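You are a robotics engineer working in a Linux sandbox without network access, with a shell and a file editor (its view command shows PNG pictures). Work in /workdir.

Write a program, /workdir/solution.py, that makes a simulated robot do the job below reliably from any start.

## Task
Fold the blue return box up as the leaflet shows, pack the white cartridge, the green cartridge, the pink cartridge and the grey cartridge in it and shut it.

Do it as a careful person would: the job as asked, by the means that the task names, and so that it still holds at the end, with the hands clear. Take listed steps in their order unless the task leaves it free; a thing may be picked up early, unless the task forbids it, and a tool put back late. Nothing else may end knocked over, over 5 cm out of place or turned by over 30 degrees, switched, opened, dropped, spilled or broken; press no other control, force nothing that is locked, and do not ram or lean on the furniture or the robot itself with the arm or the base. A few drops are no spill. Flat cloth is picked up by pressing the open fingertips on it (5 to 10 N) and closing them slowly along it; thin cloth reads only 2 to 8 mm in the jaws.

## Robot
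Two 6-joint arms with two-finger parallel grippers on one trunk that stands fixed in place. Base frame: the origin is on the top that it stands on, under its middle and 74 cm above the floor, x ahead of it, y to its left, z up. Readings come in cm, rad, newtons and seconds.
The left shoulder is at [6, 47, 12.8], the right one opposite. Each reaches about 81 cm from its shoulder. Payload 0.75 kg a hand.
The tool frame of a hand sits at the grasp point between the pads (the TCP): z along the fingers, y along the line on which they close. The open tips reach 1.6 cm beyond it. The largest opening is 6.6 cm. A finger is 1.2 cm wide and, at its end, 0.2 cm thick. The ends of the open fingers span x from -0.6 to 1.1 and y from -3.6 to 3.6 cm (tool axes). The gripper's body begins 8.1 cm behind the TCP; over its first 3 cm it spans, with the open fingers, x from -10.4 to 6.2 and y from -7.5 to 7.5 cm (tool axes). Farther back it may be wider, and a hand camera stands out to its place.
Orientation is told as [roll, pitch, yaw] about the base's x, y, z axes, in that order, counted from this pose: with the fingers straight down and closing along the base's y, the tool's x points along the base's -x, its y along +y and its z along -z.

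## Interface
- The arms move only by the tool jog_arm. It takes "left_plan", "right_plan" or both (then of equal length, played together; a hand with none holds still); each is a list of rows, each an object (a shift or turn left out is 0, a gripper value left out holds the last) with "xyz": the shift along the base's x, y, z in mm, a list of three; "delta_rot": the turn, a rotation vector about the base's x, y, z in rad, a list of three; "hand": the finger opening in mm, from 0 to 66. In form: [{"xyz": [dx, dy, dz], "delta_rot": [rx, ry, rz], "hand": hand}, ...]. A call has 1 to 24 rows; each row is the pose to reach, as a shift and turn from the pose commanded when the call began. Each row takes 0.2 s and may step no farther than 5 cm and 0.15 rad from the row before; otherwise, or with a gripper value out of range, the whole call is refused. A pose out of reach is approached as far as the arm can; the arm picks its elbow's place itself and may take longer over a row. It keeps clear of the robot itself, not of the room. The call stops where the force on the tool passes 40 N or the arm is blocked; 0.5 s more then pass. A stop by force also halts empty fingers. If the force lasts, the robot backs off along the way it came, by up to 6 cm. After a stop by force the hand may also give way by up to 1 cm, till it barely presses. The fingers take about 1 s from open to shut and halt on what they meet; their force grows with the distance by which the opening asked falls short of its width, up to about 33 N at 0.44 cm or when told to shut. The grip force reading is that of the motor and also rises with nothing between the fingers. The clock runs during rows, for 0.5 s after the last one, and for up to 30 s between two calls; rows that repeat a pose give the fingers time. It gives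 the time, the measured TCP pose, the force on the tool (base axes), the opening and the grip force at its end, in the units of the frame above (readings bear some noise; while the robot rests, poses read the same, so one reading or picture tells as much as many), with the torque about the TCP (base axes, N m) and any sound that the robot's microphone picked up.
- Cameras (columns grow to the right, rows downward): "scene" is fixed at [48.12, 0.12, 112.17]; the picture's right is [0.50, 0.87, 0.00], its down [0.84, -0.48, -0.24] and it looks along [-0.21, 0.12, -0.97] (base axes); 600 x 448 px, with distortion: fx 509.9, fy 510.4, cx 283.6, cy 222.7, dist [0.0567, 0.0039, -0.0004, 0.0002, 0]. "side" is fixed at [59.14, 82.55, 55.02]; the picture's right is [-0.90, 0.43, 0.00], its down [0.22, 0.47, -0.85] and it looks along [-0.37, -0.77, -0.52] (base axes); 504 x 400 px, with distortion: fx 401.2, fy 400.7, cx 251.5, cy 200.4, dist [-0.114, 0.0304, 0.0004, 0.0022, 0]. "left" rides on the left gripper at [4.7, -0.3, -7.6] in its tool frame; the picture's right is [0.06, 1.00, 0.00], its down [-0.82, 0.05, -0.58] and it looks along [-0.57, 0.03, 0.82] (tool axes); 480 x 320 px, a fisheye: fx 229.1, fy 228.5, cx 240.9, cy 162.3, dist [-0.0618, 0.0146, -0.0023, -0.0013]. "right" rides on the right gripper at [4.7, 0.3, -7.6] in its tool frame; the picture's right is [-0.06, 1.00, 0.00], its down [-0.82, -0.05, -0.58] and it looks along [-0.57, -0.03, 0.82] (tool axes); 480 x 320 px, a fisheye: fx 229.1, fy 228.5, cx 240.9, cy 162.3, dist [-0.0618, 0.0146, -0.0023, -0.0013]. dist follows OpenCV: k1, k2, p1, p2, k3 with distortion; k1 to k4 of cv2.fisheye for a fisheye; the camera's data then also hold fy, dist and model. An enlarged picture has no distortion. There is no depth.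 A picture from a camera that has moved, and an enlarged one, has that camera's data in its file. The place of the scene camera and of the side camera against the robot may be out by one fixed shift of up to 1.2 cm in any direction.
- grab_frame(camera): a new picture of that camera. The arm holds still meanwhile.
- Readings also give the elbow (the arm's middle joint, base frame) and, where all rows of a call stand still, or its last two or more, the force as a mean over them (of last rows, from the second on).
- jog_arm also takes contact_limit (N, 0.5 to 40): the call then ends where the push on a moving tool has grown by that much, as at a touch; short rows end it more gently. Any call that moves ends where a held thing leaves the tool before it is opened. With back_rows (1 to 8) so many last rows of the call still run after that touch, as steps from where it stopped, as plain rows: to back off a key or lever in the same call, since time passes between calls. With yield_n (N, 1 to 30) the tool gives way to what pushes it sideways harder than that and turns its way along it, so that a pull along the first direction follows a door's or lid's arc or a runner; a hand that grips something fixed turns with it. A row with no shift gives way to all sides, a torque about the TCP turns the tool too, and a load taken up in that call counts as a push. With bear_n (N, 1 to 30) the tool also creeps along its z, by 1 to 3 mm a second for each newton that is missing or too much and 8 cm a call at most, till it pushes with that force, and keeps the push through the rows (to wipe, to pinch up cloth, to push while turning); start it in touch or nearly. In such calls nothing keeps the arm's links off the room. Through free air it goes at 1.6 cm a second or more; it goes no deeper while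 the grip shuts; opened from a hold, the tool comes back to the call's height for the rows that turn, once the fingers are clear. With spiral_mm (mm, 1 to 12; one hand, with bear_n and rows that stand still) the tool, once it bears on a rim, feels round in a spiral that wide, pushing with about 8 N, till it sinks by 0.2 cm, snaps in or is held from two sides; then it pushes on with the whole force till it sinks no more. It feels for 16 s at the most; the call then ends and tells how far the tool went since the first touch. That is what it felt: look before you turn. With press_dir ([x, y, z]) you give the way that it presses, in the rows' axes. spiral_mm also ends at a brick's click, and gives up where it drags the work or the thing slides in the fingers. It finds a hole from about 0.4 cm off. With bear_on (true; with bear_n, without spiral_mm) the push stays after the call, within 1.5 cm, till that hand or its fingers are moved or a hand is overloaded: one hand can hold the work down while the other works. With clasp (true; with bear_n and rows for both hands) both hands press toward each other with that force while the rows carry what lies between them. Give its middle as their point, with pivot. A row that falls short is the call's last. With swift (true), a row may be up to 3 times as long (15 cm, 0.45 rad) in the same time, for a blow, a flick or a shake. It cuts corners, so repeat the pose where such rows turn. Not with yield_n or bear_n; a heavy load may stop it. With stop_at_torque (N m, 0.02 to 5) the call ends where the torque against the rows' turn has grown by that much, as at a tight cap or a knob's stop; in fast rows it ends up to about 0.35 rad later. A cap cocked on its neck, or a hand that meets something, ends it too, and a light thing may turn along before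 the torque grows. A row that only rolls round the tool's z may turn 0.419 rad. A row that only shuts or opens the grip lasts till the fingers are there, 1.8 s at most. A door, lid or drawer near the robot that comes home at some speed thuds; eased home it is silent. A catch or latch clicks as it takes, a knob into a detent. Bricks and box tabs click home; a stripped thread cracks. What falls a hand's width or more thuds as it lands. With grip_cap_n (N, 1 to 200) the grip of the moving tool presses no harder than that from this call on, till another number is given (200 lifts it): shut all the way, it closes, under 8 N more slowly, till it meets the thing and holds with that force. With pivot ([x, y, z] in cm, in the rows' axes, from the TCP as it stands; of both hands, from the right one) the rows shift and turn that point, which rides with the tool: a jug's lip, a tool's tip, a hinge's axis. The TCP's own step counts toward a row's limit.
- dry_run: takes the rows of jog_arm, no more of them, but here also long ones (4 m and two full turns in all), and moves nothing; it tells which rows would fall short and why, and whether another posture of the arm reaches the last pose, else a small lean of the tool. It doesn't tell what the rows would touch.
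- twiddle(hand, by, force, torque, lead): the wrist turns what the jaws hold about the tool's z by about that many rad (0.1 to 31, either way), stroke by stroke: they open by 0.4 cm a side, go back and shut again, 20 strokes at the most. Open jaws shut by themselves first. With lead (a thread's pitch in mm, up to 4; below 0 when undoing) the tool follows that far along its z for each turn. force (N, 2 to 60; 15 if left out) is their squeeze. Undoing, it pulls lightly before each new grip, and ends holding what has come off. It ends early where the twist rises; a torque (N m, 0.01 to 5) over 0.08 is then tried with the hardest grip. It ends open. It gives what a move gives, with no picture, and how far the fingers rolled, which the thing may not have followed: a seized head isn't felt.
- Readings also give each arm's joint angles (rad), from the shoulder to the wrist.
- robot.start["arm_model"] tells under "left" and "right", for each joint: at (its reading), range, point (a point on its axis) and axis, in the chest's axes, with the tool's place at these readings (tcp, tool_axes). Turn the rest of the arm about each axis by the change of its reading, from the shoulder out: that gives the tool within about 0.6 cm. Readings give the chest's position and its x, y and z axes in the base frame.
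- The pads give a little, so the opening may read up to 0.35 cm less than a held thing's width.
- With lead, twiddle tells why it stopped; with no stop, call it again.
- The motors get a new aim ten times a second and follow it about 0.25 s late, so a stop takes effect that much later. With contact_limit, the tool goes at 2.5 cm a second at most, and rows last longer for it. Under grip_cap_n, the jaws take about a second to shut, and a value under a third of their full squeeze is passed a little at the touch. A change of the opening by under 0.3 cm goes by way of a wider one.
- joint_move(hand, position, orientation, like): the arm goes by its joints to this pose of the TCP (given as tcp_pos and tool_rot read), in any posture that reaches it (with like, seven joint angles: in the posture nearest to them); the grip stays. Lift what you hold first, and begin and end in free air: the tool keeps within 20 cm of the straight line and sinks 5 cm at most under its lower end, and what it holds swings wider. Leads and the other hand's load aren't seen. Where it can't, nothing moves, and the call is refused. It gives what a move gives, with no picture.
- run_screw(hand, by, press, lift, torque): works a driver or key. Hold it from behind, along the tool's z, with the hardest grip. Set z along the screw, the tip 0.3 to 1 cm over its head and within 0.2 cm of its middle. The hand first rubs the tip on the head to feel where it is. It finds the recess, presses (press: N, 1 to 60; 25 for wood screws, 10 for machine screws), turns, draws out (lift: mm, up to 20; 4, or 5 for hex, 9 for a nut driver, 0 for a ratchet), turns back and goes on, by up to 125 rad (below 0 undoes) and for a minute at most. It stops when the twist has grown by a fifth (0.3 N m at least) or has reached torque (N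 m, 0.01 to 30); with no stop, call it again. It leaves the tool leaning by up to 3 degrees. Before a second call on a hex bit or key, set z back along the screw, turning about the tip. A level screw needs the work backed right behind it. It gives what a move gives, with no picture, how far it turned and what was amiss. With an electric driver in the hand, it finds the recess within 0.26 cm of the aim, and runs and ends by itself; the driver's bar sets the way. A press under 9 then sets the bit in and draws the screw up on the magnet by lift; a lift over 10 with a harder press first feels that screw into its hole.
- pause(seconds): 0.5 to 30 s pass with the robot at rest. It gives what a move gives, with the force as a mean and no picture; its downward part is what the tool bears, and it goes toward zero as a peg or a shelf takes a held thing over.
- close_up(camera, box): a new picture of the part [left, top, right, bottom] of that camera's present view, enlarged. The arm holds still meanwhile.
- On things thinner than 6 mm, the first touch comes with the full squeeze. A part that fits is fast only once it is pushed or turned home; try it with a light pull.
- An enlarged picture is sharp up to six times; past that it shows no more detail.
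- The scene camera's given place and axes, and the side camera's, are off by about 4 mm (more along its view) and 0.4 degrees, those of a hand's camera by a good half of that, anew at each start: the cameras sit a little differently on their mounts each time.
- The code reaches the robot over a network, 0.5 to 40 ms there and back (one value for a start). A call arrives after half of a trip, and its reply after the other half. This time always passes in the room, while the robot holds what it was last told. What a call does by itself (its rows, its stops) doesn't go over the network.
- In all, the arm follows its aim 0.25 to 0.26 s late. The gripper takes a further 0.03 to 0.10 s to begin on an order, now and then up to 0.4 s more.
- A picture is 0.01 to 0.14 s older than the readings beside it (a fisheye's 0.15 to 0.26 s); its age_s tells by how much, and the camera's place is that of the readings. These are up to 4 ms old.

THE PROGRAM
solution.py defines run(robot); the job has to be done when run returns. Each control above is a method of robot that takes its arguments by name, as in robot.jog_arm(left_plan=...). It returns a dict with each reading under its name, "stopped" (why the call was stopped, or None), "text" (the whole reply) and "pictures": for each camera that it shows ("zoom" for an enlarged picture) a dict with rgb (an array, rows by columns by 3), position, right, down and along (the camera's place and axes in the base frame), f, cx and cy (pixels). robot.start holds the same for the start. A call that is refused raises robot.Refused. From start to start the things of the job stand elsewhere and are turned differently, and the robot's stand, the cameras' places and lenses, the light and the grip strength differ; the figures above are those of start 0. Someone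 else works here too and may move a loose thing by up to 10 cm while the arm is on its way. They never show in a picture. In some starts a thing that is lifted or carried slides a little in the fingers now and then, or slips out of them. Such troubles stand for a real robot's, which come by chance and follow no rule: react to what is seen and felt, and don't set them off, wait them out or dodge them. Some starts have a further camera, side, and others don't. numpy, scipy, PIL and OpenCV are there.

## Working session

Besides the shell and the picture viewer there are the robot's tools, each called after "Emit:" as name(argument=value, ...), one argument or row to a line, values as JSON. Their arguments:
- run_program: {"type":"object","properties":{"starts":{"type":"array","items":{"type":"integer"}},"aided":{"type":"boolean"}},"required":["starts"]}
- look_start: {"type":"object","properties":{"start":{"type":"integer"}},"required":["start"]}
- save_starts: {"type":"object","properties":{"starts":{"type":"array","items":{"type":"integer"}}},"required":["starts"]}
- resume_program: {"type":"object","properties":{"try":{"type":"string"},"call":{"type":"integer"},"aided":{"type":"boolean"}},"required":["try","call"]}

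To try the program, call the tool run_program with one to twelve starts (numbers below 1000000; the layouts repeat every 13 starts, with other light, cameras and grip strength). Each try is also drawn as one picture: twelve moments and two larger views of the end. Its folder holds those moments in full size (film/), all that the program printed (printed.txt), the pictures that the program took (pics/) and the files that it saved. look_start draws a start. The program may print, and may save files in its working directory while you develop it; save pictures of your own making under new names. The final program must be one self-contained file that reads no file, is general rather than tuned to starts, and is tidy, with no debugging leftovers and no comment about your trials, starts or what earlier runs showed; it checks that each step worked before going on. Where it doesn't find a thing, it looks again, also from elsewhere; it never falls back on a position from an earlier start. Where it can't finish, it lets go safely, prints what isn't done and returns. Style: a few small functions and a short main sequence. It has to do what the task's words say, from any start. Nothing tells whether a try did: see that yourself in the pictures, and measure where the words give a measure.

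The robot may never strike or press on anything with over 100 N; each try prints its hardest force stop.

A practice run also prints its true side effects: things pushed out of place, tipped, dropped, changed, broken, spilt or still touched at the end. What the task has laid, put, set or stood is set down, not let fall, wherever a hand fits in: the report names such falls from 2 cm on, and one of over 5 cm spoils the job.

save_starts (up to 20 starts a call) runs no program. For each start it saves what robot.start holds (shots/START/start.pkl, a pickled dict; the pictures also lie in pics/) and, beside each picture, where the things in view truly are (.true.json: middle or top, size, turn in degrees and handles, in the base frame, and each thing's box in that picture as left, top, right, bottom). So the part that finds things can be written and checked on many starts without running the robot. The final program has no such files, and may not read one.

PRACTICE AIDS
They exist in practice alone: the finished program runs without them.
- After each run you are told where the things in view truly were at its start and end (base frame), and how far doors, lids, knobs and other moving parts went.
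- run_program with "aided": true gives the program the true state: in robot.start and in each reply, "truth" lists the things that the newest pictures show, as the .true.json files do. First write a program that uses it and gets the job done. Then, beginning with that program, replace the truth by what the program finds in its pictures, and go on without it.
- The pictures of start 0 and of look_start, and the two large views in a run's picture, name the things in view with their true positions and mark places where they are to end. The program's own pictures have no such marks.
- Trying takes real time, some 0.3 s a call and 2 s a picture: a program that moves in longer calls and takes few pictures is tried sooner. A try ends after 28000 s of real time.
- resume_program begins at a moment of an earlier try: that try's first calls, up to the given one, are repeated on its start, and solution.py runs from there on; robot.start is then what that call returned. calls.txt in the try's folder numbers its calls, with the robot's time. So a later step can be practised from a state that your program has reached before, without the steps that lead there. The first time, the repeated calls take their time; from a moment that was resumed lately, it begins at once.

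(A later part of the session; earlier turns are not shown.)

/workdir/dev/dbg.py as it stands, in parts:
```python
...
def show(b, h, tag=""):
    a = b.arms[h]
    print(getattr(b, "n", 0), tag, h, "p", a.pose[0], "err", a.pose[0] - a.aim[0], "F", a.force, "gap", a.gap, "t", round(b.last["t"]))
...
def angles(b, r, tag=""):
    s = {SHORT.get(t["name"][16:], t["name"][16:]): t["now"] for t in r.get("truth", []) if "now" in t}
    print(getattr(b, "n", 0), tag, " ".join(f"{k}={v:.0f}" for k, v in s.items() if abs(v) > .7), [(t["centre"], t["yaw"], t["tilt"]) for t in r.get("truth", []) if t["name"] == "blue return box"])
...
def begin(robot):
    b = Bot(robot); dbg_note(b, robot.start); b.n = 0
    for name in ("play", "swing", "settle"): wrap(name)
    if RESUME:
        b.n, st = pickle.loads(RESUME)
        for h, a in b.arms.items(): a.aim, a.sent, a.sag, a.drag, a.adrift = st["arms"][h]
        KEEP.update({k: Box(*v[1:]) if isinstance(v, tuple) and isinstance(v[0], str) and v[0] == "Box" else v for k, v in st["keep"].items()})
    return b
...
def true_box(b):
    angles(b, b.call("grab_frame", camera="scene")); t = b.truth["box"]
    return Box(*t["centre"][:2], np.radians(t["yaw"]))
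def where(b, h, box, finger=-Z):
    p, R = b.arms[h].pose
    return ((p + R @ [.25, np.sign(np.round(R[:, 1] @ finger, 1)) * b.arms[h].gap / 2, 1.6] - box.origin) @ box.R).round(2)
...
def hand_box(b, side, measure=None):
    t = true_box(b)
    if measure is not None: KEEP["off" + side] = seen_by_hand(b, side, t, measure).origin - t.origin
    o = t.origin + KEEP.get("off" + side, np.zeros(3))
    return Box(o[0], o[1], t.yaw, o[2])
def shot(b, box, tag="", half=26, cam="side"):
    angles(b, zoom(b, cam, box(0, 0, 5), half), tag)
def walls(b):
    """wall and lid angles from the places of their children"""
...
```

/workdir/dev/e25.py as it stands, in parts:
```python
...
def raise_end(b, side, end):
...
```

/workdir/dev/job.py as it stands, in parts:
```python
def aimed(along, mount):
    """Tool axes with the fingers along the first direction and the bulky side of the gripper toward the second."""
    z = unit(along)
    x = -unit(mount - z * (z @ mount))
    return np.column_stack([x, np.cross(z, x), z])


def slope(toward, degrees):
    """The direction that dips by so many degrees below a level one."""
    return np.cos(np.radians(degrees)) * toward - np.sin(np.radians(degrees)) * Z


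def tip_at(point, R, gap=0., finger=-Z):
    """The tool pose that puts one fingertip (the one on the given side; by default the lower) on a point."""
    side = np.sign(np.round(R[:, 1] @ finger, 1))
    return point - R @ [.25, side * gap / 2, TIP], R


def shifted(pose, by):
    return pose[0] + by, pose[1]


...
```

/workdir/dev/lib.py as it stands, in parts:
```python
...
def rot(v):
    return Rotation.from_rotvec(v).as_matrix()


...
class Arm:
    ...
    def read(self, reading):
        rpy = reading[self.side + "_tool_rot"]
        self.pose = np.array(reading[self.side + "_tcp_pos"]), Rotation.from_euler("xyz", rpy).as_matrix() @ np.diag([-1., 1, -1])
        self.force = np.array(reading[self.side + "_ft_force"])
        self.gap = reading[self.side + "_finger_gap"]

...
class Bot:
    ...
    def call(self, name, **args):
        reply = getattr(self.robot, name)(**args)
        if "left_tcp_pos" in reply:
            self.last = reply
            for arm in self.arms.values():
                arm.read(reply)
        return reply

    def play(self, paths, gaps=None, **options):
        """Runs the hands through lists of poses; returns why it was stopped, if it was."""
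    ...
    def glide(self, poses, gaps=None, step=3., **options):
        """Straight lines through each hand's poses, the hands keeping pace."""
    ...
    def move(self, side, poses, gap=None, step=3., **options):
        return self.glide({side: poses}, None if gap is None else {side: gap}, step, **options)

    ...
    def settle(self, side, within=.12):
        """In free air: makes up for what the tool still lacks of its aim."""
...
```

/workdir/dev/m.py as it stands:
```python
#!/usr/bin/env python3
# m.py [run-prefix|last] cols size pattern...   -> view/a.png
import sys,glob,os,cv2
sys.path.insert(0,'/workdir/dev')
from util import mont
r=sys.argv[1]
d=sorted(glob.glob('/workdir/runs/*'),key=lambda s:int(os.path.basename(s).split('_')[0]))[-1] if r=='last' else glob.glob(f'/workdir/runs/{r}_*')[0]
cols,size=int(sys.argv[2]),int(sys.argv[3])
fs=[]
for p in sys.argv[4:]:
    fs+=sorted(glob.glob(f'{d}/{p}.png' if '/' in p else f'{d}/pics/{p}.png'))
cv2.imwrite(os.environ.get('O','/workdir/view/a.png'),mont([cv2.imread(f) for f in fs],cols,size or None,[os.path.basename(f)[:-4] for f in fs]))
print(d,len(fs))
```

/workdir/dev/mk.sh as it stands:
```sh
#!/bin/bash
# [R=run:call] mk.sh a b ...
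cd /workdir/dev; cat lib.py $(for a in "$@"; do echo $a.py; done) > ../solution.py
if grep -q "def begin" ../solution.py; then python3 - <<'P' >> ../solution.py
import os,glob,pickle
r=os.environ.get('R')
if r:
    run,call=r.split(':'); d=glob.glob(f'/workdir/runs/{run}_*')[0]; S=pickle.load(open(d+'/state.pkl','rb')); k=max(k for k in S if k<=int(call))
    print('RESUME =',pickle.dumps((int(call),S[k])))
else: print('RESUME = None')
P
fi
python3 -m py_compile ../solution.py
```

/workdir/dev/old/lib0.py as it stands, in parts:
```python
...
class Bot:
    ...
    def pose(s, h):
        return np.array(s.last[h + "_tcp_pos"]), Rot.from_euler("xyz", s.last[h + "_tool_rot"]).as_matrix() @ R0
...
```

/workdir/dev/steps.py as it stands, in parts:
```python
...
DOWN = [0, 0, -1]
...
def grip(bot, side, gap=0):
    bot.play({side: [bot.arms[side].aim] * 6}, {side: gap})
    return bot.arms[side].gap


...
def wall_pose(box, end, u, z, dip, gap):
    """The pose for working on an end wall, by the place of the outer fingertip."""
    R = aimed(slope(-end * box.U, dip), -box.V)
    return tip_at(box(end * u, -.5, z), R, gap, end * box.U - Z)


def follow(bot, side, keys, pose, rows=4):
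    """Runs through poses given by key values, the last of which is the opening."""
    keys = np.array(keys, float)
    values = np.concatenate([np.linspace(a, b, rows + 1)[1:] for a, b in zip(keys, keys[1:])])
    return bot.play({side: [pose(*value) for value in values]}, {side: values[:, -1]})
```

View /workdir/view/a.png

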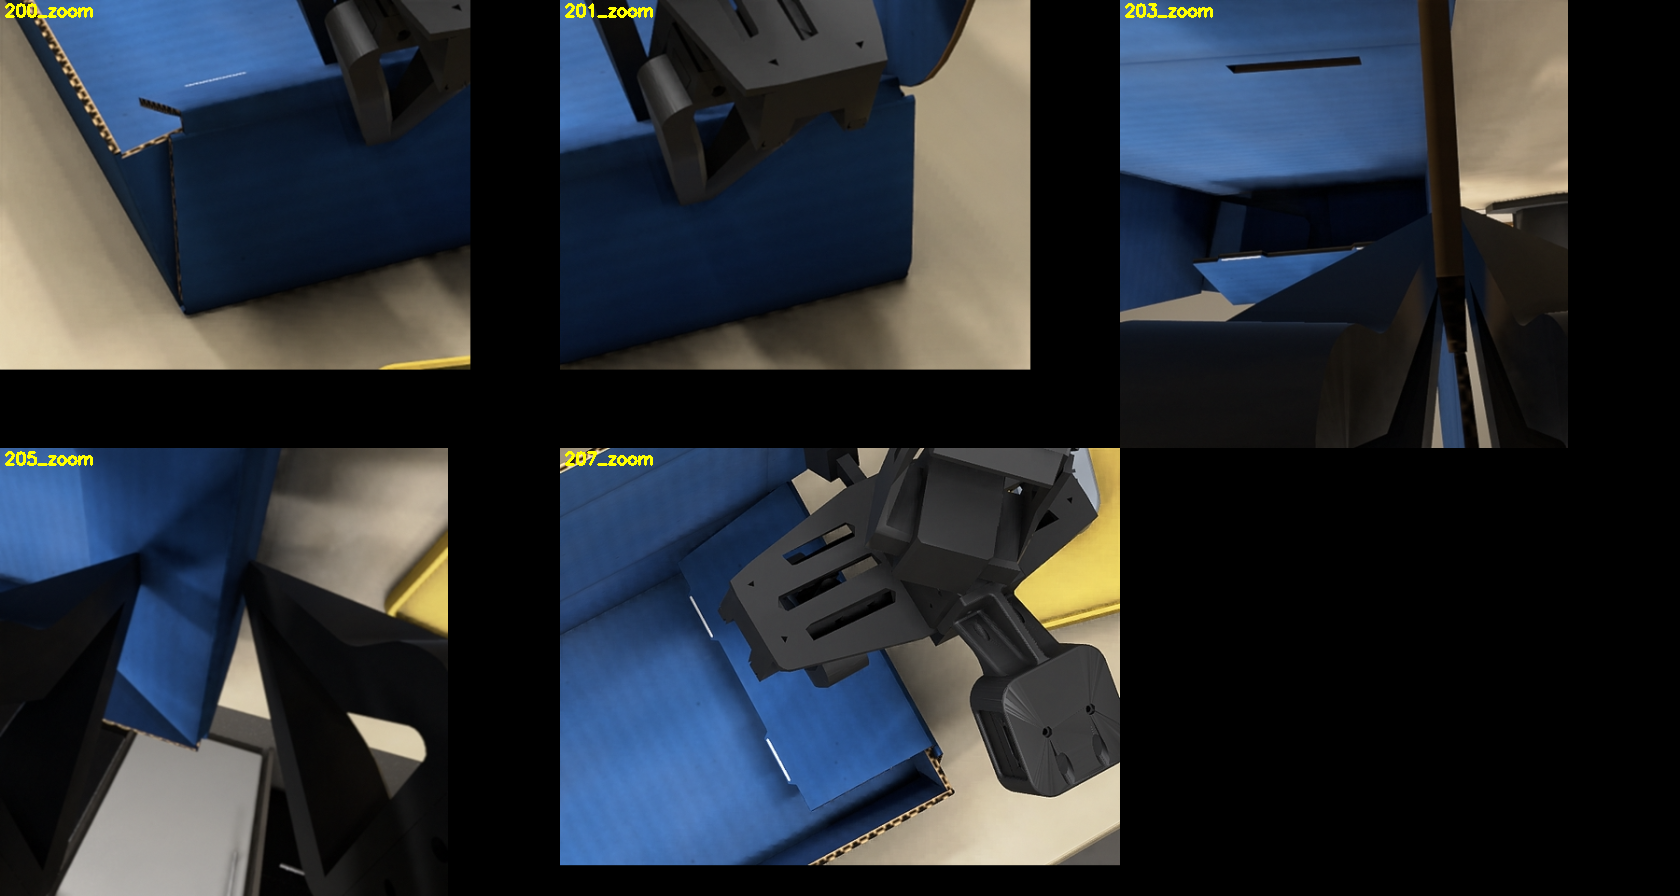

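```bash
cd /workdir/dev
cat e20.py e24.py; grep -v "^ *$" ../runs/029_start0/printed.txt | tail -20;  tail -22 ../runs/033_start0/printed.txt
```

```text
def run(robot):
    b = begin(robot); arm = b.arms[L]; box = walls(b); print(b.truth.keys())
    b.move(L, [shifted(arm.aim, -1 * Z)]); walls(b); show(b, L)
    b.move(L, [shifted(arm.aim, -1 * Z)]); walls(b); show(b, L)
    box = hand_box(b, L)
    b.play({L: [ear_grip(box, -1, t) for t in range(165, 89, -5)]})
    b.play({L: [arm.aim] * 3}, {L: 3})
    b.move(L, [shifted(arm.aim, 7 * box.U + 3 * Z), shifted(arm.aim, 10 * box.U + 8 * Z)]); walls(b)
def run(robot):
    b = bot = begin(robot); arm = b.arms[L]; box = hand_box(b, L); U, V = box.U, box.V
    b.move(Rt, [shifted(b.arms[Rt].aim, 10 * Z)])
    H = aimed(slope(U, 50), Z)
    b.swing(Rt, tip_at(box(-6, 1, 12), H))
    b.move(Rt, [tip_at(box(-4, 1, 4), H)]); b.settle(Rt, .2)
    press(b, {Rt: tip_at(box(-4, 1, 1), H)}, 12, bear_on=True); show(b, Rt)
    R = aimed(slope(-U, 55) + .2 * V, Z)
    T = lambda a, r=5: tip_at(box(7, -6.65 - r * np.cos(np.radians(a)), .15 + r * np.sin(np.radians(a))), R)
    b.move(L, [tip_at(box(18, -12, 10), R), tip_at(box(7, -12, 8), R), T(50)], gap=0); b.settle(L)
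    def cycle(force, wait):
        b.move(L, [T(a) for a in (70, 90, 110, 130, 143)], step=1.)
        b.play({L: [arm.aim] * 10}, bear_n=force, press_dir=[-.2, 0, -.97]); print(force, where(b, L, box), arm.force); walls(b); shot(b, box)
        if wait: b.call("pause", seconds=wait); print(where(b, L, box), arm.force)
        b.move(L, [T(a) for a in (130, 110, 90, 70, 50)], step=1.); b.settle(L); walls(b)
    cycle(4, 15); cycle(15, 0); cycle(25, 0)
92 WALLS fe+=-27@124 fe-=-19@129 be+=2@71 be-=-7@66 [27.5, -16.5, 0.2] 86.0 0
dict_keys(['box', 'white cartridge', 'inside', 'green cartridge', 'pink cartridge', 'grey cartridge', 'right front ear', 'left inner wall', 'left wall top', 'right outer wall', 'right wall top', 'left outer wall', 'left front ear', 'right inner wall', 'right back ear', 'left back ear'])
95 WALLS fe+=-26@124 fe-=-24@124 be+=2@72 be-=-7@66 [27.5, -16.5, 0.2] 86.0 0
95  left p [31.66 -4.21  3.38] err [0.9  0.01 2.11] F [-1.7  8.3 16.7] gap 0.59 t 102
98 WALLS fe+=-26@123 fe-=-27@124 be+=2@74 be-=-7@65 [27.6, -16.6, 0.2] 86.0 0
98  left p [31.79 -4.33  3.33] err [ 1.03 -0.11  3.06] F [-3.7 13.7 23.4] gap 0.59 t 103
99  fe+=-26 o-=-1 fe-=-27 be+=2 be-=-7 [([27.6, -16.6, 0.2], 86.0, 0)]
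104 WALLS fe-=-10@70 be-=-7@66 fe+=3@86 left lid wing=0@69 [27.7, -16.4, 0.2] 85.0 0
96  fe-=-7 be-=-7 fe+=3 [([27.4, -16.4, 0.2], 86.0, 0)]
101  right p [ 26.19 -21.07   2.55] err [0. 0. 0.] F [-0.4  0.1 16.5] gap 0.0 t 118
  ! 102 left hand out of reach, approached as far as the arm can: row 12 (row 12: the arm is stretched; short by 1.3 cm and 0.0 rad)
4 [ 7.88 -4.58  2.46] [17.4 -8.9  7.1]
106 WALLS fe+=-8@131 B=69@69 F=138@139 be-=-7@61 fe-=-9@130 be+=2@70 [27.2, -16.1, 0.2] 88.0 0
108  fe+=-8 B=69 F=138 be-=-7 fe-=-9 be+=2 [([27.2, -16.1, 0.2], 88.0, 0)]
[ 7.88 -4.52  2.47] [11.6 -0.2  5.5]
116 WALLS fe+=-3@75 B=68@67 F=79@80 be-=-7@59 fe-=-7@75 lid=-6@65 [27.1, -16.1, 0.2] 89.0 0
15 [ 6.65 -3.    3.19] [12.6 -6.6 14.8]
120 WALLS fe+=-23@124 F=145@144 B=68@67 be-=-7@59 fe-=-21@126 be+=1@71 [27.1, -16.1, 0.2] 89.0 0
121  fe+=-23 F=145 B=68 be-=-7 fe-=-22 be+=1 [([27.1, -16.1, 0.2], 89.0, 0)]
127 WALLS fe+=-3@78 B=68@69 F=82@84 be-=-7@59 fe-=-8@77 lid=-6@65 [27.1, -16.1, 0.2] 89.0 0
25 [ 6.61 -3.31  2.87] [11.8 -4.4 20.2]
131 WALLS fe+=-26@121 F=146@147 B=68@69 be-=-7@60 fe-=-25@125 be+=1@71 [27.1, -16.1, 0.2] 89.0 0
132  fe+=-27 F=146 B=68 fe-=-26 be-=-7 be+=1 [([27.1, -16.1, 0.2], 89.0, 0)]
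STOP 133 stopped in row 10 (left hand): the force on the tool passed its limit at 40 N (the readings are from after the stop); the commanded pose is now the measured one
135 WALLS fe+=-3@88 F=92@93 B=68@69 be-=-7@60 fe-=-10@85 lid=-6@65 [27.1, -16.1, 0.2] 89.0 0
```

```bash
cd /workdir/dev; cat > e28.py <<'E'
def run(robot):
    b = bot = begin(robot); arm = b.arms[L]
    box = hand_box(b, L); show(b, L); print(where(b, L, box), where(b, L, box, Z))
    W = lambda *a: wall_pose(box, 1, *a)
    def key(a, dip, uB, r=3.1):
        u, z = 10.8 - r * np.cos(np.radians(a)), 6.48 - r * np.sin(np.radians(a)); gap = (uB - u) / np.sin(np.radians(dip))
        return uB, z - gap * np.cos(np.radians(dip)), dip, gap
    last = (11.4, 3.7, 55, 4.6)
    for k in (key(3, 65, 11.7), key(10, 70, 11.7), key(18, 75, 11.7), key(28, 80, 11.7), key(38, 85, 11.7)):
        follow(b, L, [last, k], W, 3); last = k
        r = b.call("grab_frame", camera="side")
        angles(b, r, f"{np.round(k, 1)} A{where(b, L, box, -box.U)} F{arm.force} g{arm.gap} {b.last['left_finger_force']}")
        if arm.pose[0][2] - arm.aim[0][2] > 1.3: break
    walls(b)
E
R=037:162 ./mk.sh model job steps dbg e28
```

```text
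(no output)
```

Emit:
resume_program(
  try="runs/037_start0",
  call=162,
  aided=true,
)

```text
start 0: the program ran to its end; ended at 207 s after 13 calls; force stops 0; side effects: filter box left back ear is still touched; filter box right inner is still touched; picture: runs/039_start0/film.png
truly, at the start (base frame, cm): blue return box middle [26.3, -10.1, 0.2], turned 69.0 degrees; white cartridge middle [33.4, 44.7, 1.5], turned 168.0 degrees; blue return box inside top [26.0, -9.9, 0.3], turned 69.0 degrees; green cartridge middle [31.7, 38.2, 1.5], turned 162.0 degrees; pink cartridge middle [30.0, 31.8, 1.5], turned 168.0 degrees; grey cartridge middle [28.3, 25.3, 1.5], turned 162.0 degrees; blue return box left front ear middle [30.5, -26.1, 0.2], turned to -0.0 degrees (shut 90.0, open 0.0); small filter tray middle [30.8, 35.0, 0.6], turned 165.0 degrees; blue return box left inner wall middle [18.9, -29.6, 0.2], turned to 0.0 degrees (shut 90.0, open 0.0); blue return box left wall top middle [20.1, -26.4, 0.2], turned to 0.0 degrees (shut 90.0, open 0.0); blue return box left outer wall middle [21.3, -23.2, 0.2], turned to 0.0 degrees (shut 90.0, open 0.0); blue return box front wall middle [35.5, -13.6, 0.2], turned to 0.0 degrees (shut 90.0, open 0.0); blue return box left back ear middle [12.5, -19.2, 0.2], turned to 0.0 degrees (shut 90.0, open 0.0); blue return box right inner wall middle [33.8, 9.5, 0.2], turned to 0.0 degrees (shut 90.0, open 0.0)
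truly, at the end (base frame, cm): blue return box middle [29.9, 3.4, 0.2], turned 89.0 degrees; white cartridge middle [33.4, 44.7, 1.5], turned 168.0 degrees; blue return box inside top [29.5, 3.4, 0.3], turned 89.0 degrees; green cartridge middle [31.7, 38.2, 1.5], turned 162.0 degrees; pink cartridge middle [30.0, 31.8, 1.5], turned 168.0 degrees; grey cartridge middle [28.3, 25.3, 1.5], turned 162.0 degrees; blue return box right wall top middle [30.2, 14.2, 6.8], turned to 24.3 degrees (shut 90.0, open 0.0); blue return box right inner wall middle [30.1, 11.5, 5.3], turned to 102.4 degrees (shut 90.0, open 0.0); blue return box left back ear middle [23.2, -9.9, 3.2], turned to 4.0 degrees (shut 90.0, open 0.0); blue return box right outer wall middle [30.2, 14.3, 3.3], turned to 89.1 degrees (shut 90.0, open 0.0); blue return box right front ear middle [34.7, 13.8, 3.8], turned to 89.3 degrees (shut 90.0, open 0.0); blue return box right back ear middle [26.6, 14.0, 3.1], turned to 89.6 degrees (shut 90.0, open 0.0); blue return box left lid wing middle [23.3, -8.5, 13.1], turned to 0.4 degrees (shut 90.0, open 0.0); blue return box left outer wall middle [29.6, -10.6, 0.2], turned to 0.1 degrees (shut 90.0, open 0.0); blue return box left wall top middle [29.5, -14.1, 0.2], turned to -0.1 degrees (shut 90.0, open 0.0); blue return box right lid wing middle [23.8, 15.6, 13.1], turned to -0.6 degrees (shut 90.0, open 0.0)
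truly, parts that move: blue return box left front ear turns from 90 (shut) to 0 (open) degrees: -0 at the start, -5.4 to -0 on the way, -5.4 at the end; blue return box left inner wall turns from 90 (shut) to 0 (open) degrees: 0 at the start, 0 to 0.1 on the way, 0.1 at the end; blue return box left wall top turns from 90 (shut) to 0 (open) degrees: 0 at the start, -0.1 to 0 on the way, -0.1 at the end; blue return box left outer wall turns from 90 (shut) to 0 (open) degrees: 0 at the start, 0 to 0.1 on the way, 0.1 at the end; blue return box front wall turns from 90 (shut) to 0 (open) degrees: 0 at the start, 0 to 0 on the way, 0 at the end; blue return box left back ear turns from 90 (shut) to 0 (open) degrees: 0 at the start, 0 to 4 on the way, 4 at the end; blue return box right inner wall turns from 90 (shut) to 0 (open) degrees: 0 at the start, 0 to 102.4 on the way, 102.4 at the end; blue return box left lid wing turns from 90 (shut) to 0 (open) degrees: 0.4 at the start, 0.4 to 0.4 on the way, 0.4 at the end
163  t+=32 be-=4 i+=72 o+=90 fe+=93 be+=90 right lid wing=1 [([29.9, 3.4, 0.2], 89.0, 0)]
163  left p [30.74 13.61  6.39] err [ 0.09 -0.25  0.36] F [-3.6  4.6  6.2] gap 4.62 t 199
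[11.26 -0.23  4.04] [ 7.49 -0.24  6.71]
165 [11.7  4.5 65.   4.4] A[ 7.51 -0.53  6.51] F[-8.1  6.8  3. ] g4.46 1.7 t+=32 be-=4 i+=76 o+=88 fe+=90 be+=90 [([29.9, 3.4, 0.2], 89.0, 0)]
167 [11.7  4.5 70.   4.2] A[ 7.52 -0.58  6.18] F[-8.8  7.8  3.9] g4.21 1.5 t+=29 be-=4 i+=84 o+=89 fe+=90 be+=90 [([29.9, 3.4, 0.2], 89.0, 0)]
169 [11.7  4.5 75.   4. ] A[ 7.51 -0.6   5.88] F[-7.   8.4  5.1] g4.03 0.9 t+=27 be-=4 i+=90 o+=90 fe+=91 be+=90 [([29.9, 3.4, 0.2], 89.0, 0)]
171 [11.7  4.4 80.   3.7] A[ 7.65 -0.64  5.62] F[-6.3  9.3  7.4] g3.7 0.8 t+=27 be-=4 i+=95 o+=89 fe+=89 be+=90 [([29.9, 3.4, 0.2], 89.0, 0)]
173 [11.7  4.3 85.   3.4] A[ 7.69 -0.66  5.3 ] F[-6.5  5.9 10.3] g3.47 10.2 t+=24 i+=102 be-=4 o+=89 fe+=89 be+=90 [([29.9, 3.4, 0.2], 89.0, 0)]
175 WALLS t+=24 i+=102 be-=4@93 o+=89 fe+=89@119 be+=90@137 left lid wing=0@91 right lid wing=-1@91 [29.9, 3.4, 0.2] 89.0 0
```

```bash
cd /workdir/dev; cat > e29.py <<'E'
def run(robot):
    b = bot = begin(robot); arm = b.arms[L]
    box = hand_box(b, L); U, V = box.U, box.V
    def look(tag):
        r = b.call("grab_frame", camera="side"); t = b.truth["right front ear"]
        angles(b, r, f"{tag} A{where(b, L, box, -box.U)} F{arm.force} g{arm.gap} {b.last['left_finger_force']} earz {t['centre']}")
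    b.play({L: [shifted(arm.aim, .5 * U)] * 3}, {L: arm.gap + 1}); look("open")
    d = (.5 * U - .86 * Z).tolist()
    b.play({L: [arm.aim] * 8}, bear_n=8, press_dir=d); look("8")
    for k in range(2):
        b.play({L: [shifted(arm.aim, s * .5 * (.86 * U + .5 * Z)) for s in (1, 1, -1, -1) * 3 + (0, 0)]}, bear_n=8, press_dir=d); look("wig u")
    b.play({L: [shifted(arm.aim, s * .6 * V) for s in (1, 1, -1, -1) * 3 + (0, 0)]}, bear_n=8, press_dir=d); look("wig v")
    b.play({L: [arm.aim] * 8}, bear_n=18, press_dir=d); look("18")
    walls(b); shot(b, box, half=18)
E
R=039:173 ./mk.sh model job steps dbg e29
```

```text
(no output)
```

Emit:
resume_program(
  try="runs/039_start0",
  call=173,
  aided=true,
)

```text
start 0: the program ran to its end; ended at 222 s after 16 calls; force stops 0; side effects: filter box left back ear is still touched; filter box right inner is still touched; picture: runs/040_start0/film.png
truly, at the start (base frame, cm): blue return box middle [26.3, -10.1, 0.2], turned 69.0 degrees; white cartridge middle [33.4, 44.7, 1.5], turned 168.0 degrees; blue return box inside top [26.0, -9.9, 0.3], turned 69.0 degrees; green cartridge middle [31.7, 38.2, 1.5], turned 162.0 degrees; pink cartridge middle [30.0, 31.8, 1.5], turned 168.0 degrees; grey cartridge middle [28.3, 25.3, 1.5], turned 162.0 degrees; blue return box left front ear middle [30.5, -26.1, 0.2], turned to -0.0 degrees (shut 90.0, open 0.0); small filter tray middle [30.8, 35.0, 0.6], turned 165.0 degrees; blue return box left inner wall middle [18.9, -29.6, 0.2], turned to 0.0 degrees (shut 90.0, open 0.0); blue return box left wall top middle [20.1, -26.4, 0.2], turned to 0.0 degrees (shut 90.0, open 0.0); blue return box left outer wall middle [21.3, -23.2, 0.2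], turned to 0.0 degrees (shut 90.0, open 0.0); blue return box front wall middle [35.5, -13.6, 0.2], turned to 0.0 degrees (shut 90.0, open 0.0); blue return box left back ear middle [12.5, -19.2, 0.2], turned to 0.0 degrees (shut 90.0, open 0.0); blue return box right inner wall middle [33.8, 9.5, 0.2], turned to 0.0 degrees (shut 90.0, open 0.0)
truly, at the end (base frame, cm): blue return box middle [28.7, 4.3, 0.2], turned 95.0 degrees; white cartridge middle [33.4, 44.7, 1.5], turned 168.0 degrees; blue return box inside top [28.3, 4.2, 0.3], turned 95.0 degrees; green cartridge middle [31.7, 38.2, 1.5], turned 162.0 degrees; pink cartridge middle [30.0, 31.8, 1.5], turned 168.0 degrees; grey cartridge middle [28.3, 25.3, 1.5], turned 162.0 degrees; blue return box right front ear middle [31.8, 15.1, 3.6], turned to 89.8 degrees (shut 90.0, open 0.0); blue return box left back ear middle [23.3, -9.8, 3.2], turned to -3.0 degrees (shut 90.0, open 0.0); blue return box right outer wall middle [27.7, 15.0, 3.4], turned to 90.2 degrees (shut 90.0, open 0.0); blue return box right inner wall middle [27.8, 14.0, 3.9], turned to 120.3 degrees (shut 90.0, open 0.0); blue return box right wall top middle [27.7, 14.7, 6.7], turned to 49.2 degrees (shut 90.0, open 0.0); blue return box left lid wing middle [23.5, -8.4, 13.1], turned to 0.4 degrees (shut 90.0, open 0.0); blue return box left outer wall middle [30.0, -9.7, 0.2], turned to 0.2 degrees (shut 90.0, open 0.0); blue return box left wall top middle [30.4, -13.1, 0.2], turned to -0.1 degrees (shut 90.0, open 0.0); blue return box left inner wall middle [30.7, -16.6, 0.2], turned to 0.1 degrees (shut 90.0, open 0.0); blue return box front wall middle [35.8, 4.9, 3.3], turned to 82.5 degrees (shut 90.0, open 0.0)
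truly, parts that move: blue return box left front ear turns from 90 (shut) to 0 (open) degrees: -0 at the start, -0 to -0 on the way, -0 at the end; blue return box left inner wall turns from 90 (shut) to 0 (open) degrees: 0 at the start, 0 to 0.1 on the way, 0.1 at the end; blue return box left wall top turns from 90 (shut) to 0 (open) degrees: 0 at the start, -0.1 to 0 on the way, -0.1 at the end; blue return box left outer wall turns from 90 (shut) to 0 (open) degrees: 0 at the start, 0 to 0.2 on the way, 0.2 at the end; blue return box front wall turns from 90 (shut) to 0 (open) degrees: 0 at the start, 0 to 82.5 on the way, 82.5 at the end; blue return box left back ear turns from 90 (shut) to 0 (open) degrees: 0 at the start, -3 to 4 on the way, -3 at the end; blue return box right inner wall turns from 90 (shut) to 0 (open) degrees: 0 at the start, 0 to 120.3 on the way, 120.3 at the end; blue return box right wall top turns from 90 (shut) to 0 (open) degrees: 31.8 at the start, 24.3 to 49.5 on the way, 49.2 at the end
174  t+=24 i+=102 be-=4 o+=89 fe+=89 be+=90 [([29.9, 3.4, 0.2], 89.0, 0)]
176 open A[ 7.63 -0.52  5.08] F[  5.7 -14.    2.4] g4.56 2.9 earz [34.5, 13.9, 3.8] t+=25 i+=103 be-=3 o+=89 fe+=89 be+=90 [([29.8, 3.5, 0.2], 89.0, 0)]
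178 8 A[ 7.83 -0.46  4.74] F[  6.4 -17.2   7.9] g4.62 4.1 earz [34.3, 14.0, 3.8] t+=28 be-=3 i+=106 o+=89 fe+=89 be+=90 [([29.8, 3.5, 0.2], 89.0, 0)]
180 wig u A[ 8.13 -0.09  3.41] F[  5.3 -22.1   4.7] g4.59 5.7 earz [33.3, 14.6, 3.7] i+=110 o+=89 fe+=89 t+=34 be+=90 F=79 [([29.4, 3.9, 0.2], 92.0, 0)]
182 wig u A[9.02 0.03 1.87] F[  4.9 -20.3   3.4] g4.58 5.0 earz [32.4, 15.0, 3.6] fe+=89 be-=-2 o+=90 i+=114 t+=43 be+=90 F=81 [([29.0, 4.2, 0.2], 94.0, 0)]
184 wig v A[10.19 -0.28  0.84] F[  7.4 -16.2   8.7] g4.36 0.1 earz [31.9, 15.1, 3.6] fe+=90 be-=-3 o+=90 i+=120 t+=50 be+=90 [([28.8, 4.3, 0.2], 95.0, 0)]
186 18 A[10.21 -0.27  0.92] F[ -0.3 -13.5  21.7] g4.38 0.0 earz [31.8, 15.1, 3.6] fe+=90 be-=-3 o+=90 i+=120 t+=49 be+=90 [([28.7, 4.3, 0.2], 95.0, 0)]
188 WALLS fe+=90@127 be-=-3@91 o+=90 i+=120 t+=49 be+=90@135 left lid wing=0@92 [28.7, 4.3, 0.2] 95.0 0
189  fe+=90 be-=-3 o+=90 i+=120 t+=49 be+=90 [([28.7, 4.3, 0.2], 95.0, 0)]
```

```bash
cd /workdir/dev; ./m.py last 2 700 $(ls ../runs/040_start0/pics | grep "zoom.png" | tail -1 | sed 's/.png//') $(ls ../runs/040_start0/pics | grep "scene.png" | tail -1 | sed 's/.png//')
```

```text
/workdir/runs/040_start0 2
```

View /workdir/view/a.png

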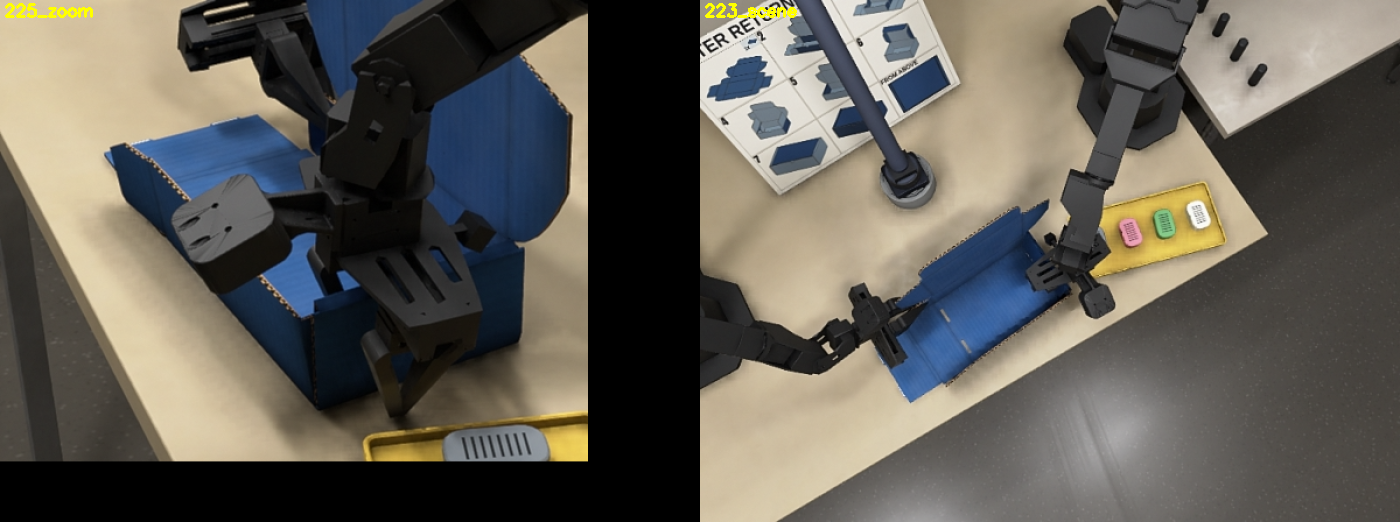

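```bash
cd /workdir/dev
cat > e30.py <<'E'
def run(robot):
    b = bot = begin(robot); arm = b.arms[L]
    box = hand_box(b, L); U, V = box.U, box.V
    def look(tag):
        r = b.call("grab_frame", camera="side"); t = b.truth["right front ear"]
        angles(b, r, f"{tag} A{where(b, L, box, -box.U)} F{arm.force} g{arm.gap} {b.last['left_finger_force']} earz {t['centre']}")
    W = lambda *a: wall_pose(box, 1, *a)
    look("start")
    b.move(L, [W(13.3, 1.9, 90, 4.4)], step=.5); look("up")
    print(follow(b, L, [(13.3, 1.9, 90, 4.4), (11.2, 1.9, 90, 2.2)], W)); look("2.2"); print(b.last["text"][-300:])
    print(follow(b, L, [(11.2, 1.9, 90, 2.2), (11, 1.9, 90, 0), (11, 1.9, 90, 0)], lambda u, z, d, g: W(u, z, d, max(g, 1)))); look("0"); print(b.last["text"][-300:])
    b.play({L: [arm.aim] * 4}, {L: 4}); look("open")
    b.move(L, [shifted(arm.aim, 9 * Z)]); walls(b); shot(b, box, half=18)
E
R=040:184 ./mk.sh model job steps dbg e30
```

```text
(no output)
```

Emit:
resume_program(
  try="runs/040_start0",
  call=184,
  aided=true,
)

```text
start 0: the program ran to its end; ended at 229 s after 14 calls; force stops 0; side effects: filter box left back ear is still touched; picture: runs/041_start0/film.png
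truly, at the start (base frame, cm): blue return box middle [26.3, -10.1, 0.2], turned 69.0 degrees; white cartridge middle [33.4, 44.7, 1.5], turned 168.0 degrees; blue return box inside top [26.0, -9.9, 0.3], turned 69.0 degrees; green cartridge middle [31.7, 38.2, 1.5], turned 162.0 degrees; pink cartridge middle [30.0, 31.8, 1.5], turned 168.0 degrees; grey cartridge middle [28.3, 25.3, 1.5], turned 162.0 degrees; blue return box left front ear middle [30.5, -26.1, 0.2], turned to -0.0 degrees (shut 90.0, open 0.0); small filter tray middle [30.8, 35.0, 0.6], turned 165.0 degrees; blue return box left inner wall middle [18.9, -29.6, 0.2], turned to 0.0 degrees (shut 90.0, open 0.0); blue return box left wall top middle [20.1, -26.4, 0.2], turned to 0.0 degrees (shut 90.0, open 0.0); blue return box left outer wall middle [21.3, -23.2, 0.2], turned to 0.0 degrees (shut 90.0, open 0.0); blue return box front wall middle [35.5, -13.6, 0.2], turned to 0.0 degrees (shut 90.0, open 0.0); blue return box left back ear middle [12.5, -19.2, 0.2], turned to 0.0 degrees (shut 90.0, open 0.0); blue return box right inner wall middle [33.8, 9.5, 0.2], turned to 0.0 degrees (shut 90.0, open 0.0)
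truly, at the end (base frame, cm): blue return box middle [27.4, 4.8, 0.3], turned 102.0 degrees; white cartridge middle [33.4, 44.7, 1.5], turned 168.0 degrees; blue return box inside top [27.1, 4.8, 0.5], turned 102.0 degrees; green cartridge middle [31.7, 38.2, 1.5], turned 162.0 degrees; pink cartridge middle [30.0, 31.8, 1.5], turned 168.0 degrees; grey cartridge middle [28.3, 25.3, 1.5], turned 162.0 degrees; blue return box left back ear middle [23.2, -9.8, 3.1], turned to -8.7 degrees (shut 90.0, open 0.0); blue return box right inner wall middle [25.0, 16.6, 7.5], turned to 72.5 degrees (shut 90.0, open 0.0); blue return box right front ear middle [29.4, 16.4, 4.0], turned to 79.7 degrees (shut 90.0, open 0.0); blue return box right wall top middle [24.5, 19.3, 5.8], turned to 30.2 degrees (shut 90.0, open 0.0); blue return box left lid wing middle [23.6, -8.5, 13.1], turned to 0.4 degrees (shut 90.0, open 0.0); blue return box left outer wall middle [30.2, -8.9, 0.2], turned to 1.1 degrees (shut 90.0, open 0.0); blue return box right outer wall middle [24.9, 17.4, 3.0], turned to 50.9 degrees (shut 90.0, open 0.0); blue return box left wall top middle [30.9, -12.3, 0.2], turned to -0.1 degrees (shut 90.0, open 0.0); blue return box right back ear middle [21.8, 14.4, 3.5], turned to 88.1 degrees (shut 90.0, open 0.0); blue return box right lid wing middle [18.8, 15.1, 13.5], turned to -0.9 degrees (shut 90.0, open 0.0)
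truly, parts that move: blue return box left front ear turns from 90 (shut) to 0 (open) degrees: -0 at the start, -0 to -0 on the way, -0 at the end; blue return box left inner wall turns from 90 (shut) to 0 (open) degrees: 0 at the start, 0 to 0.1 on the way, 0.1 at the end; blue return box left wall top turns from 90 (shut) to 0 (open) degrees: 0 at the start, -0.1 to 0 on the way, -0.1 at the end; blue return box left outer wall turns from 90 (shut) to 0 (open) degrees: 0 at the start, 0 to 1.1 on the way, 1.1 at the end; blue return box front wall turns from 90 (shut) to 0 (open) degrees: 0 at the start, 0 to 82.8 on the way, 82.8 at the end; blue return box left back ear turns from 90 (shut) to 0 (open) degrees: 0 at the start, -8.7 to 4 on the way, -8.7 at the end; blue return box right inner wall turns from 90 (shut) to 0 (open) degrees: 0 at the start, 0 to 121.6 on the way, 72.5 at the end; blue return box right wall top turns from 90 (shut) to 0 (open) degrees: 24.4 at the start, 24.3 to 57.9 on the way, 30.2 at the end
185  fe+=90 be-=-3 o+=90 i+=120 t+=50 be+=90 [([28.8, 4.3, 0.2], 95.0, 0)]
186 start A[ 9.07 -2.34  0.83] F[  5.8 -15.2   8.8] g4.38 0.0 earz [31.9, 15.1, 3.6] fe+=90 be-=-3 o+=90 i+=120 t+=50 be+=90 [([28.8, 4.3, 0.2], 95.0, 0)]
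188 up A[ 9.66 -0.76  1.22] F[-6.6  9.2 -0.5] g4.46 1.0 earz [29.9, 15.7, 3.6] fe+=90 be-=-8 o+=90 i+=120 t+=47 be+=90 F=82 [([27.8, 4.7, 0.2], 100.0, 0)]
None
190 2.2 A[ 9.86 -0.7   0.74] F[-7.1 10.3  0.2] g2.27 0.7 earz [29.8, 15.8, 3.6] fe+=90 be-=-8 o+=90 i+=121 t+=48 be+=90 F=82 [([27.7, 4.7, 0.2], 101.0, 0)]
18
right_finger_force: 32.6
right_joint angles: [0.812, 0.241, 0.0, 2.4, -1.038, -0.798, 0.501]
right_elbow: [15.16, -37.53, 40.4]
left joints allow a turn about the tool's z of: [4.014, -1.92]
chest position: [-0.03, 0.0, 12.82]
chest axes: [[1.0, 0.0, 0.0001], [0.0, 1.0, 0.0], [-0.0001, 0.0, 1.0]]
None
192 0 A[10.94 -0.81  0.72] F[  6.1 -10.3  -0.4] g0.9 33.2 earz [29.9, 15.7, 3.6] fe+=90 be-=-8 o+=90 i+=122 t+=58 be+=90 F=83 [([27.7, 4.7, 0.2], 100.0, 0)]
.18
right_finger_force: 33.1
right_joint angles: [0.812, 0.241, 0.0, 2.4, -1.04, -0.798, 0.501]
right_elbow: [15.16, -37.53, 40.4]
left joints allow a turn about the tool's z of: [4.014, -1.92]
chest position: [-0.03, 0.0, 12.82]
chest axes: [[1.0, 0.0, 0.0001], [0.0, 1.0, 0.0], [-0.0001, 0.0, 1.0]]
194 open A[ 9.4  -0.84  0.68] F[ 1.7 -2.2  0.7] g3.97 0.1 earz [29.8, 15.8, 3.6] fe+=90 be-=-8 o+=90 i+=116 t+=49 be+=90 F=83 [([27.7, 4.7, 0.2], 100.0, 0)]
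197 WALLS be-=-9@80 i+=73 fe+=80@121 t+=30 left lid wing=0@91 o-=1 o+=51 be+=88@133 right lid wing=-1@92 [27.4, 4.8, 0.3] 102.0 1
198  be-=-9 i+=72 fe+=80 t+=30 o-=1 o+=51 be+=88 right lid wing=-1 [([27.4, 4.8, 0.3], 102.0, 1)]
```

```bash
cd /workdir/dev; cat > e31.py <<'E'
def run(robot):
    b = bot = begin(robot); arm = b.arms[L]
    box = hand_box(b, L); U, V = box.U, box.V
    def look(tag):
        r = b.call("grab_frame", camera="side"); t = b.truth["right front ear"]
        angles(b, r, f"{tag} A{where(b, L, box, -box.U)} F{arm.force} g{arm.gap} {b.last['left_finger_force']} earz {t['centre']}")
    W = lambda *a: wall_pose(box, 1, *a)
    for cap, force in ((6, 20), (12, 30)):
        b.move(L, [W(11.2, 1.9, 90, 1.8)], gap=1.8); b.move(L, [W(11.2, 4.2, 90, 1.8)], step=.5); b.settle(L); look("up")
        b.play({L: [arm.aim] * 7}, {L: 0}, grip_cap_n=cap); look("shut")
        b.play({L: [arm.aim] * 10}, bear_n=force, press_dir=DOWN); look("press")
    b.play({L: [arm.aim] * 4}, {L: 4}, grip_cap_n=200); look("open")
E
R=041:190 ./mk.sh model job steps dbg e31
```

```text
(no output)
```

Emit:
resume_program(
  try="runs/041_start0",
  call=190,
  aided=true,
)

```text
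start 0: the program ran to its end; ended at 250 s after 26 calls; force stops 1, the hardest at 45 N; side effects: filter box is still touched; filter box left back ear is still touched; filter box right roll is still touched; filter box right inner is still touched; picture: runs/042_start0/film.png
truly, at the start (base frame, cm): blue return box middle [26.3, -10.1, 0.2], turned 69.0 degrees; white cartridge middle [33.4, 44.7, 1.5], turned 168.0 degrees; blue return box inside top [26.0, -9.9, 0.3], turned 69.0 degrees; green cartridge middle [31.7, 38.2, 1.5], turned 162.0 degrees; pink cartridge middle [30.0, 31.8, 1.5], turned 168.0 degrees; grey cartridge middle [28.3, 25.3, 1.5], turned 162.0 degrees; blue return box left front ear middle [30.5, -26.1, 0.2], turned to -0.0 degrees (shut 90.0, open 0.0); small filter tray middle [30.8, 35.0, 0.6], turned 165.0 degrees; blue return box left inner wall middle [18.9, -29.6, 0.2], turned to 0.0 degrees (shut 90.0, open 0.0); blue return box left wall top middle [20.1, -26.4, 0.2], turned to 0.0 degrees (shut 90.0, open 0.0); blue return box left outer wall middle [21.3, -23.2, 0.2], turned to 0.0 degrees (shut 90.0, open 0.0); blue return box front wall middle [35.5, -13.6, 0.2], turned to 0.0 degrees (shut 90.0, open 0.0); blue return box left back ear middle [12.5, -19.2, 0.2], turned to 0.0 degrees (shut 90.0, open 0.0); blue return box right inner wall middle [33.8, 9.5, 0.2], turned to 0.0 degrees (shut 90.0, open 0.0)
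truly, at the end (base frame, cm): blue return box middle [27.0, 4.3, 0.2], turned 104.0 degrees; white cartridge middle [33.4, 44.7, 1.5], turned 168.0 degrees; blue return box inside top [26.6, 4.2, 0.3], turned 104.0 degrees; green cartridge middle [31.7, 38.2, 1.5], turned 162.0 degrees; pink cartridge middle [30.0, 31.8, 1.5], turned 168.0 degrees; grey cartridge middle [28.3, 25.3, 1.5], turned 162.0 degrees; blue return box left back ear middle [23.4, -10.5, 3.2], turned to -11.2 degrees (shut 90.0, open 0.0); blue return box right front ear middle [28.5, 15.8, 3.6], turned to 84.2 degrees (shut 90.0, open 0.0); blue return box right outer wall middle [24.1, 16.0, 3.1], turned to 66.8 degrees (shut 90.0, open 0.0); blue return box right inner wall middle [24.5, 14.3, 6.8], turned to 92.2 degrees (shut 90.0, open 0.0); blue return box right wall top middle [23.7, 17.2, 6.3], turned to 18.2 degrees (shut 90.0, open 0.0); blue return box left lid wing middle [23.6, -9.0, 13.1], turned to 0.4 degrees (shut 90.0, open 0.0); blue return box left outer wall middle [30.5, -9.3, 0.2], turned to 0.8 degrees (shut 90.0, open 0.0); blue return box left wall top middle [31.3, -12.6, 0.3], turned to 1.2 degrees (shut 90.0, open 0.0); blue return box front wall middle [34.0, 6.1, 3.2], turned to 80.4 degrees (shut 90.0, open 0.0); blue return box left inner wall middle [32.2, -16.0, 0.4], turned to 1.0 degrees (shut 90.0, open 0.0)
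truly, parts that move: blue return box left front ear turns from 90 (shut) to 0 (open) degrees: -0 at the start, -0 to -0 on the way, -0 at the end; blue return box left inner wall turns from 90 (shut) to 0 (open) degrees: 0 at the start, 0 to 1 on the way, 1 at the end; blue return box left wall top turns from 90 (shut) to 0 (open) degrees: 0 at the start, -0.1 to 1.2 on the way, 1.2 at the end; blue return box left outer wall turns from 90 (shut) to 0 (open) degrees: 0 at the start, 0 to 5.7 on the way, 0.8 at the end; blue return box front wall turns from 90 (shut) to 0 (open) degrees: 0 at the start, 0 to 82.6 on the way, 80.4 at the end; blue return box left back ear turns from 90 (shut) to 0 (open) degrees: 0 at the start, -16.7 to 0 on the way, -11.2 at the end; blue return box right inner wall turns from 90 (shut) to 0 (open) degrees: 0 at the start, 0 to 122.2 on the way, 92.2 at the end; blue return box right front ear turns from 90 (shut) to 0 (open) degrees: 89.7 at the start, 83.4 to 90 on the way, 84.2 at the end
191  fe+=90 be-=-8 o+=90 i+=121 t+=48 F=82 [([27.7, 4.7, 0.2], 101.0, 0)]
STOP 193 stopped in row 4 (left hand): the held thing left the tool; the commanded pose is now the measured one
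199 up A[ 9.69 -1.14  4.01] F[17.4 21.4 -2.6] g2.09 17.7 earz [27.9, 15.8, 6.8] fe+=90 be-=-11 o+=90 i+=121 t+=47 o-=6 t-=1 F=83 i-=1 [([26.7, 5.1, 2.0], 105.0, 8)]
201 shut A[7.81 0.11 4.15] F[10.2 15.1 -5.2] g4.36 12.5 earz [26.6, 16.0, 6.8] fe+=90 be-=-14 o+=90 i+=106 t+=41 o-=6 t-=1 F=83 i-=1 [([26.0, 5.3, 2.0], 108.0, 8)]
203 press A[5.81 0.62 1.05] F[ 3.2 17.4 19.9] g6.13 10.9 earz [26.3, 16.1, 3.5] be-=-16 fe+=89 o+=89 i+=86 t+=32 o-=1 F=82 t-=1 i-=1 [([25.9, 4.8, 0.2], 109.0, 0)]
STOP 204 stopped in row 1 (left hand): the held thing left the tool; the commanded pose is now the measured one
STOP 206 stopped in row 2 (left hand): the held thing left the tool; the commanded pose is now the measured one
210 up A[ 7.87 -0.5   4.1 ] F[ 0.8 -2.9  5.4] g5.27 6.0 earz [28.3, 15.9, 6.8] be-=-12 fe+=83 o+=63 i+=87 t+=19 o-=5 t-=1 F=81 i-=1 [([26.8, 4.9, 1.9], 105.0, 8)]
212 shut A[ 7.92 -0.52  4.04] F[ 1.8 -3.4  4.4] g5.26 12.7 earz [28.3, 15.9, 6.7] be-=-12 fe+=83 o+=63 i+=87 t+=19 o-=5 t-=1 F=81 i-=1 [([26.8, 4.9, 1.9], 105.0, 8)]
STOP 213 stopped in row 10 (left hand): the force on the tool passed its limit at 45 N (the readings are from after the stop); the commanded pose is now the measured one
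214 press A[ 7.65 -0.75  0.61] F[-1.4  3.  -0.5] g5.24 12.2 earz [28.5, 15.8, 3.6] be-=-11 fe+=84 o+=66 i+=90 t+=21 o-=1 t-=1 F=80 i-=1 [([27.0, 4.3, 0.2], 104.0, 0)]
216 open A[ 7.7  -0.73  0.62] F[-3.5  1.9  3.2] g5.21 32.7 earz [28.5, 15.8, 3.6] be-=-11 fe+=84 o+=67 i+=92 t+=18 o-=1 t-=1 F=80 i-=1 [([27.0, 4.3, 0.2], 104.0, 0)]
```

```bash
cd /workdir/dev
python3 - <<'E'
s=open('e25.py').read().split("def run")[0]
s+='''
def run(robot):
    b = bot = begin(robot); arm = b.arms[L]
    box = hand_box(b, L)
    b.move(L, [tip_at(box(20, -10, 7), aimed(slope(-box.U, 38), Z))], gap=0); b.settle(L)
    R = aimed(slope(-box.U, 38), Z)
    way = [(19, 10.5, 4), (14.3, 10.3, 3.3), (14, 6, 3.3), (12, 4, 3.5), (9.5, 4, 3.5), (7.5, 5, 3.5), (9, 3.5, 4), (19, 2, 5)]
    bot.move(L, [tip_at(box(u, -v, z), R) for u, v, z in way], gap=0, step=1.5)
    b.move(L, [shifted(b.arms[L].aim, 9 * Z + 4 * box.U)])
    raise_end(b, L, 1)
    box = true_box(b); p, R = b.arms[Rt].aim; Q = rot(Z * (np.pi / 2 - box.yaw))
    b.glide({Rt: [(np.array([30, 0, .3]) + Q @ (p - box.origin), Q @ R)], L: [shifted(b.arms[L].aim, 22 * Y + 4 * Z)]}, step=1); walls(b)
    box = hand_box(b, L); U, V = box.U, box.V
    W = lambda *a: wall_pose(box, 1, *a)
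    def look(tag):
        r = b.call("grab_frame", camera="side")
        angles(b, r, f"{tag} A{where(b, L, box, -box.U)} F{arm.force} g{arm.gap} {b.last['left_finger_force']}")
    b.move(L, [W(27, 8, 35, 1), W(25, 3.8, 35, 1)], gap=1); b.settle(L)
    follow(b, L, [(25, 3.8, 35, 1), (20, 3.8, 35, 1.2), (17.9, 3.8, 35, 4.3), (14, 3.9, 35, 5.5), (11.5, 3.7, 35, 5.5)], W); look("35")
    last = (11.5, 3.7, 35, 5.5)
    for k in ((11.4, 3.7, 55, 4.6), (11.7, 4.5, 75, 4.0), (11.8, 4.3, 85, 3.7), (11.8, 3.5, 90, 3.4), (11.7, 2.5, 90, 3), (11.5, 2, 90, 2.3), (11.2, 2, 90, 1.4)):
        follow(b, L, [last, k], W, 4); last = k; look(str(k))
        if arm.pose[0][2] - arm.aim[0][2] > 1.3: break
    grip(b, L); look("shut")
'''
open('e32.py','w').write(s)
E
R=034:85 ./mk.sh model job steps dbg e32
```

```text
(no output)
```

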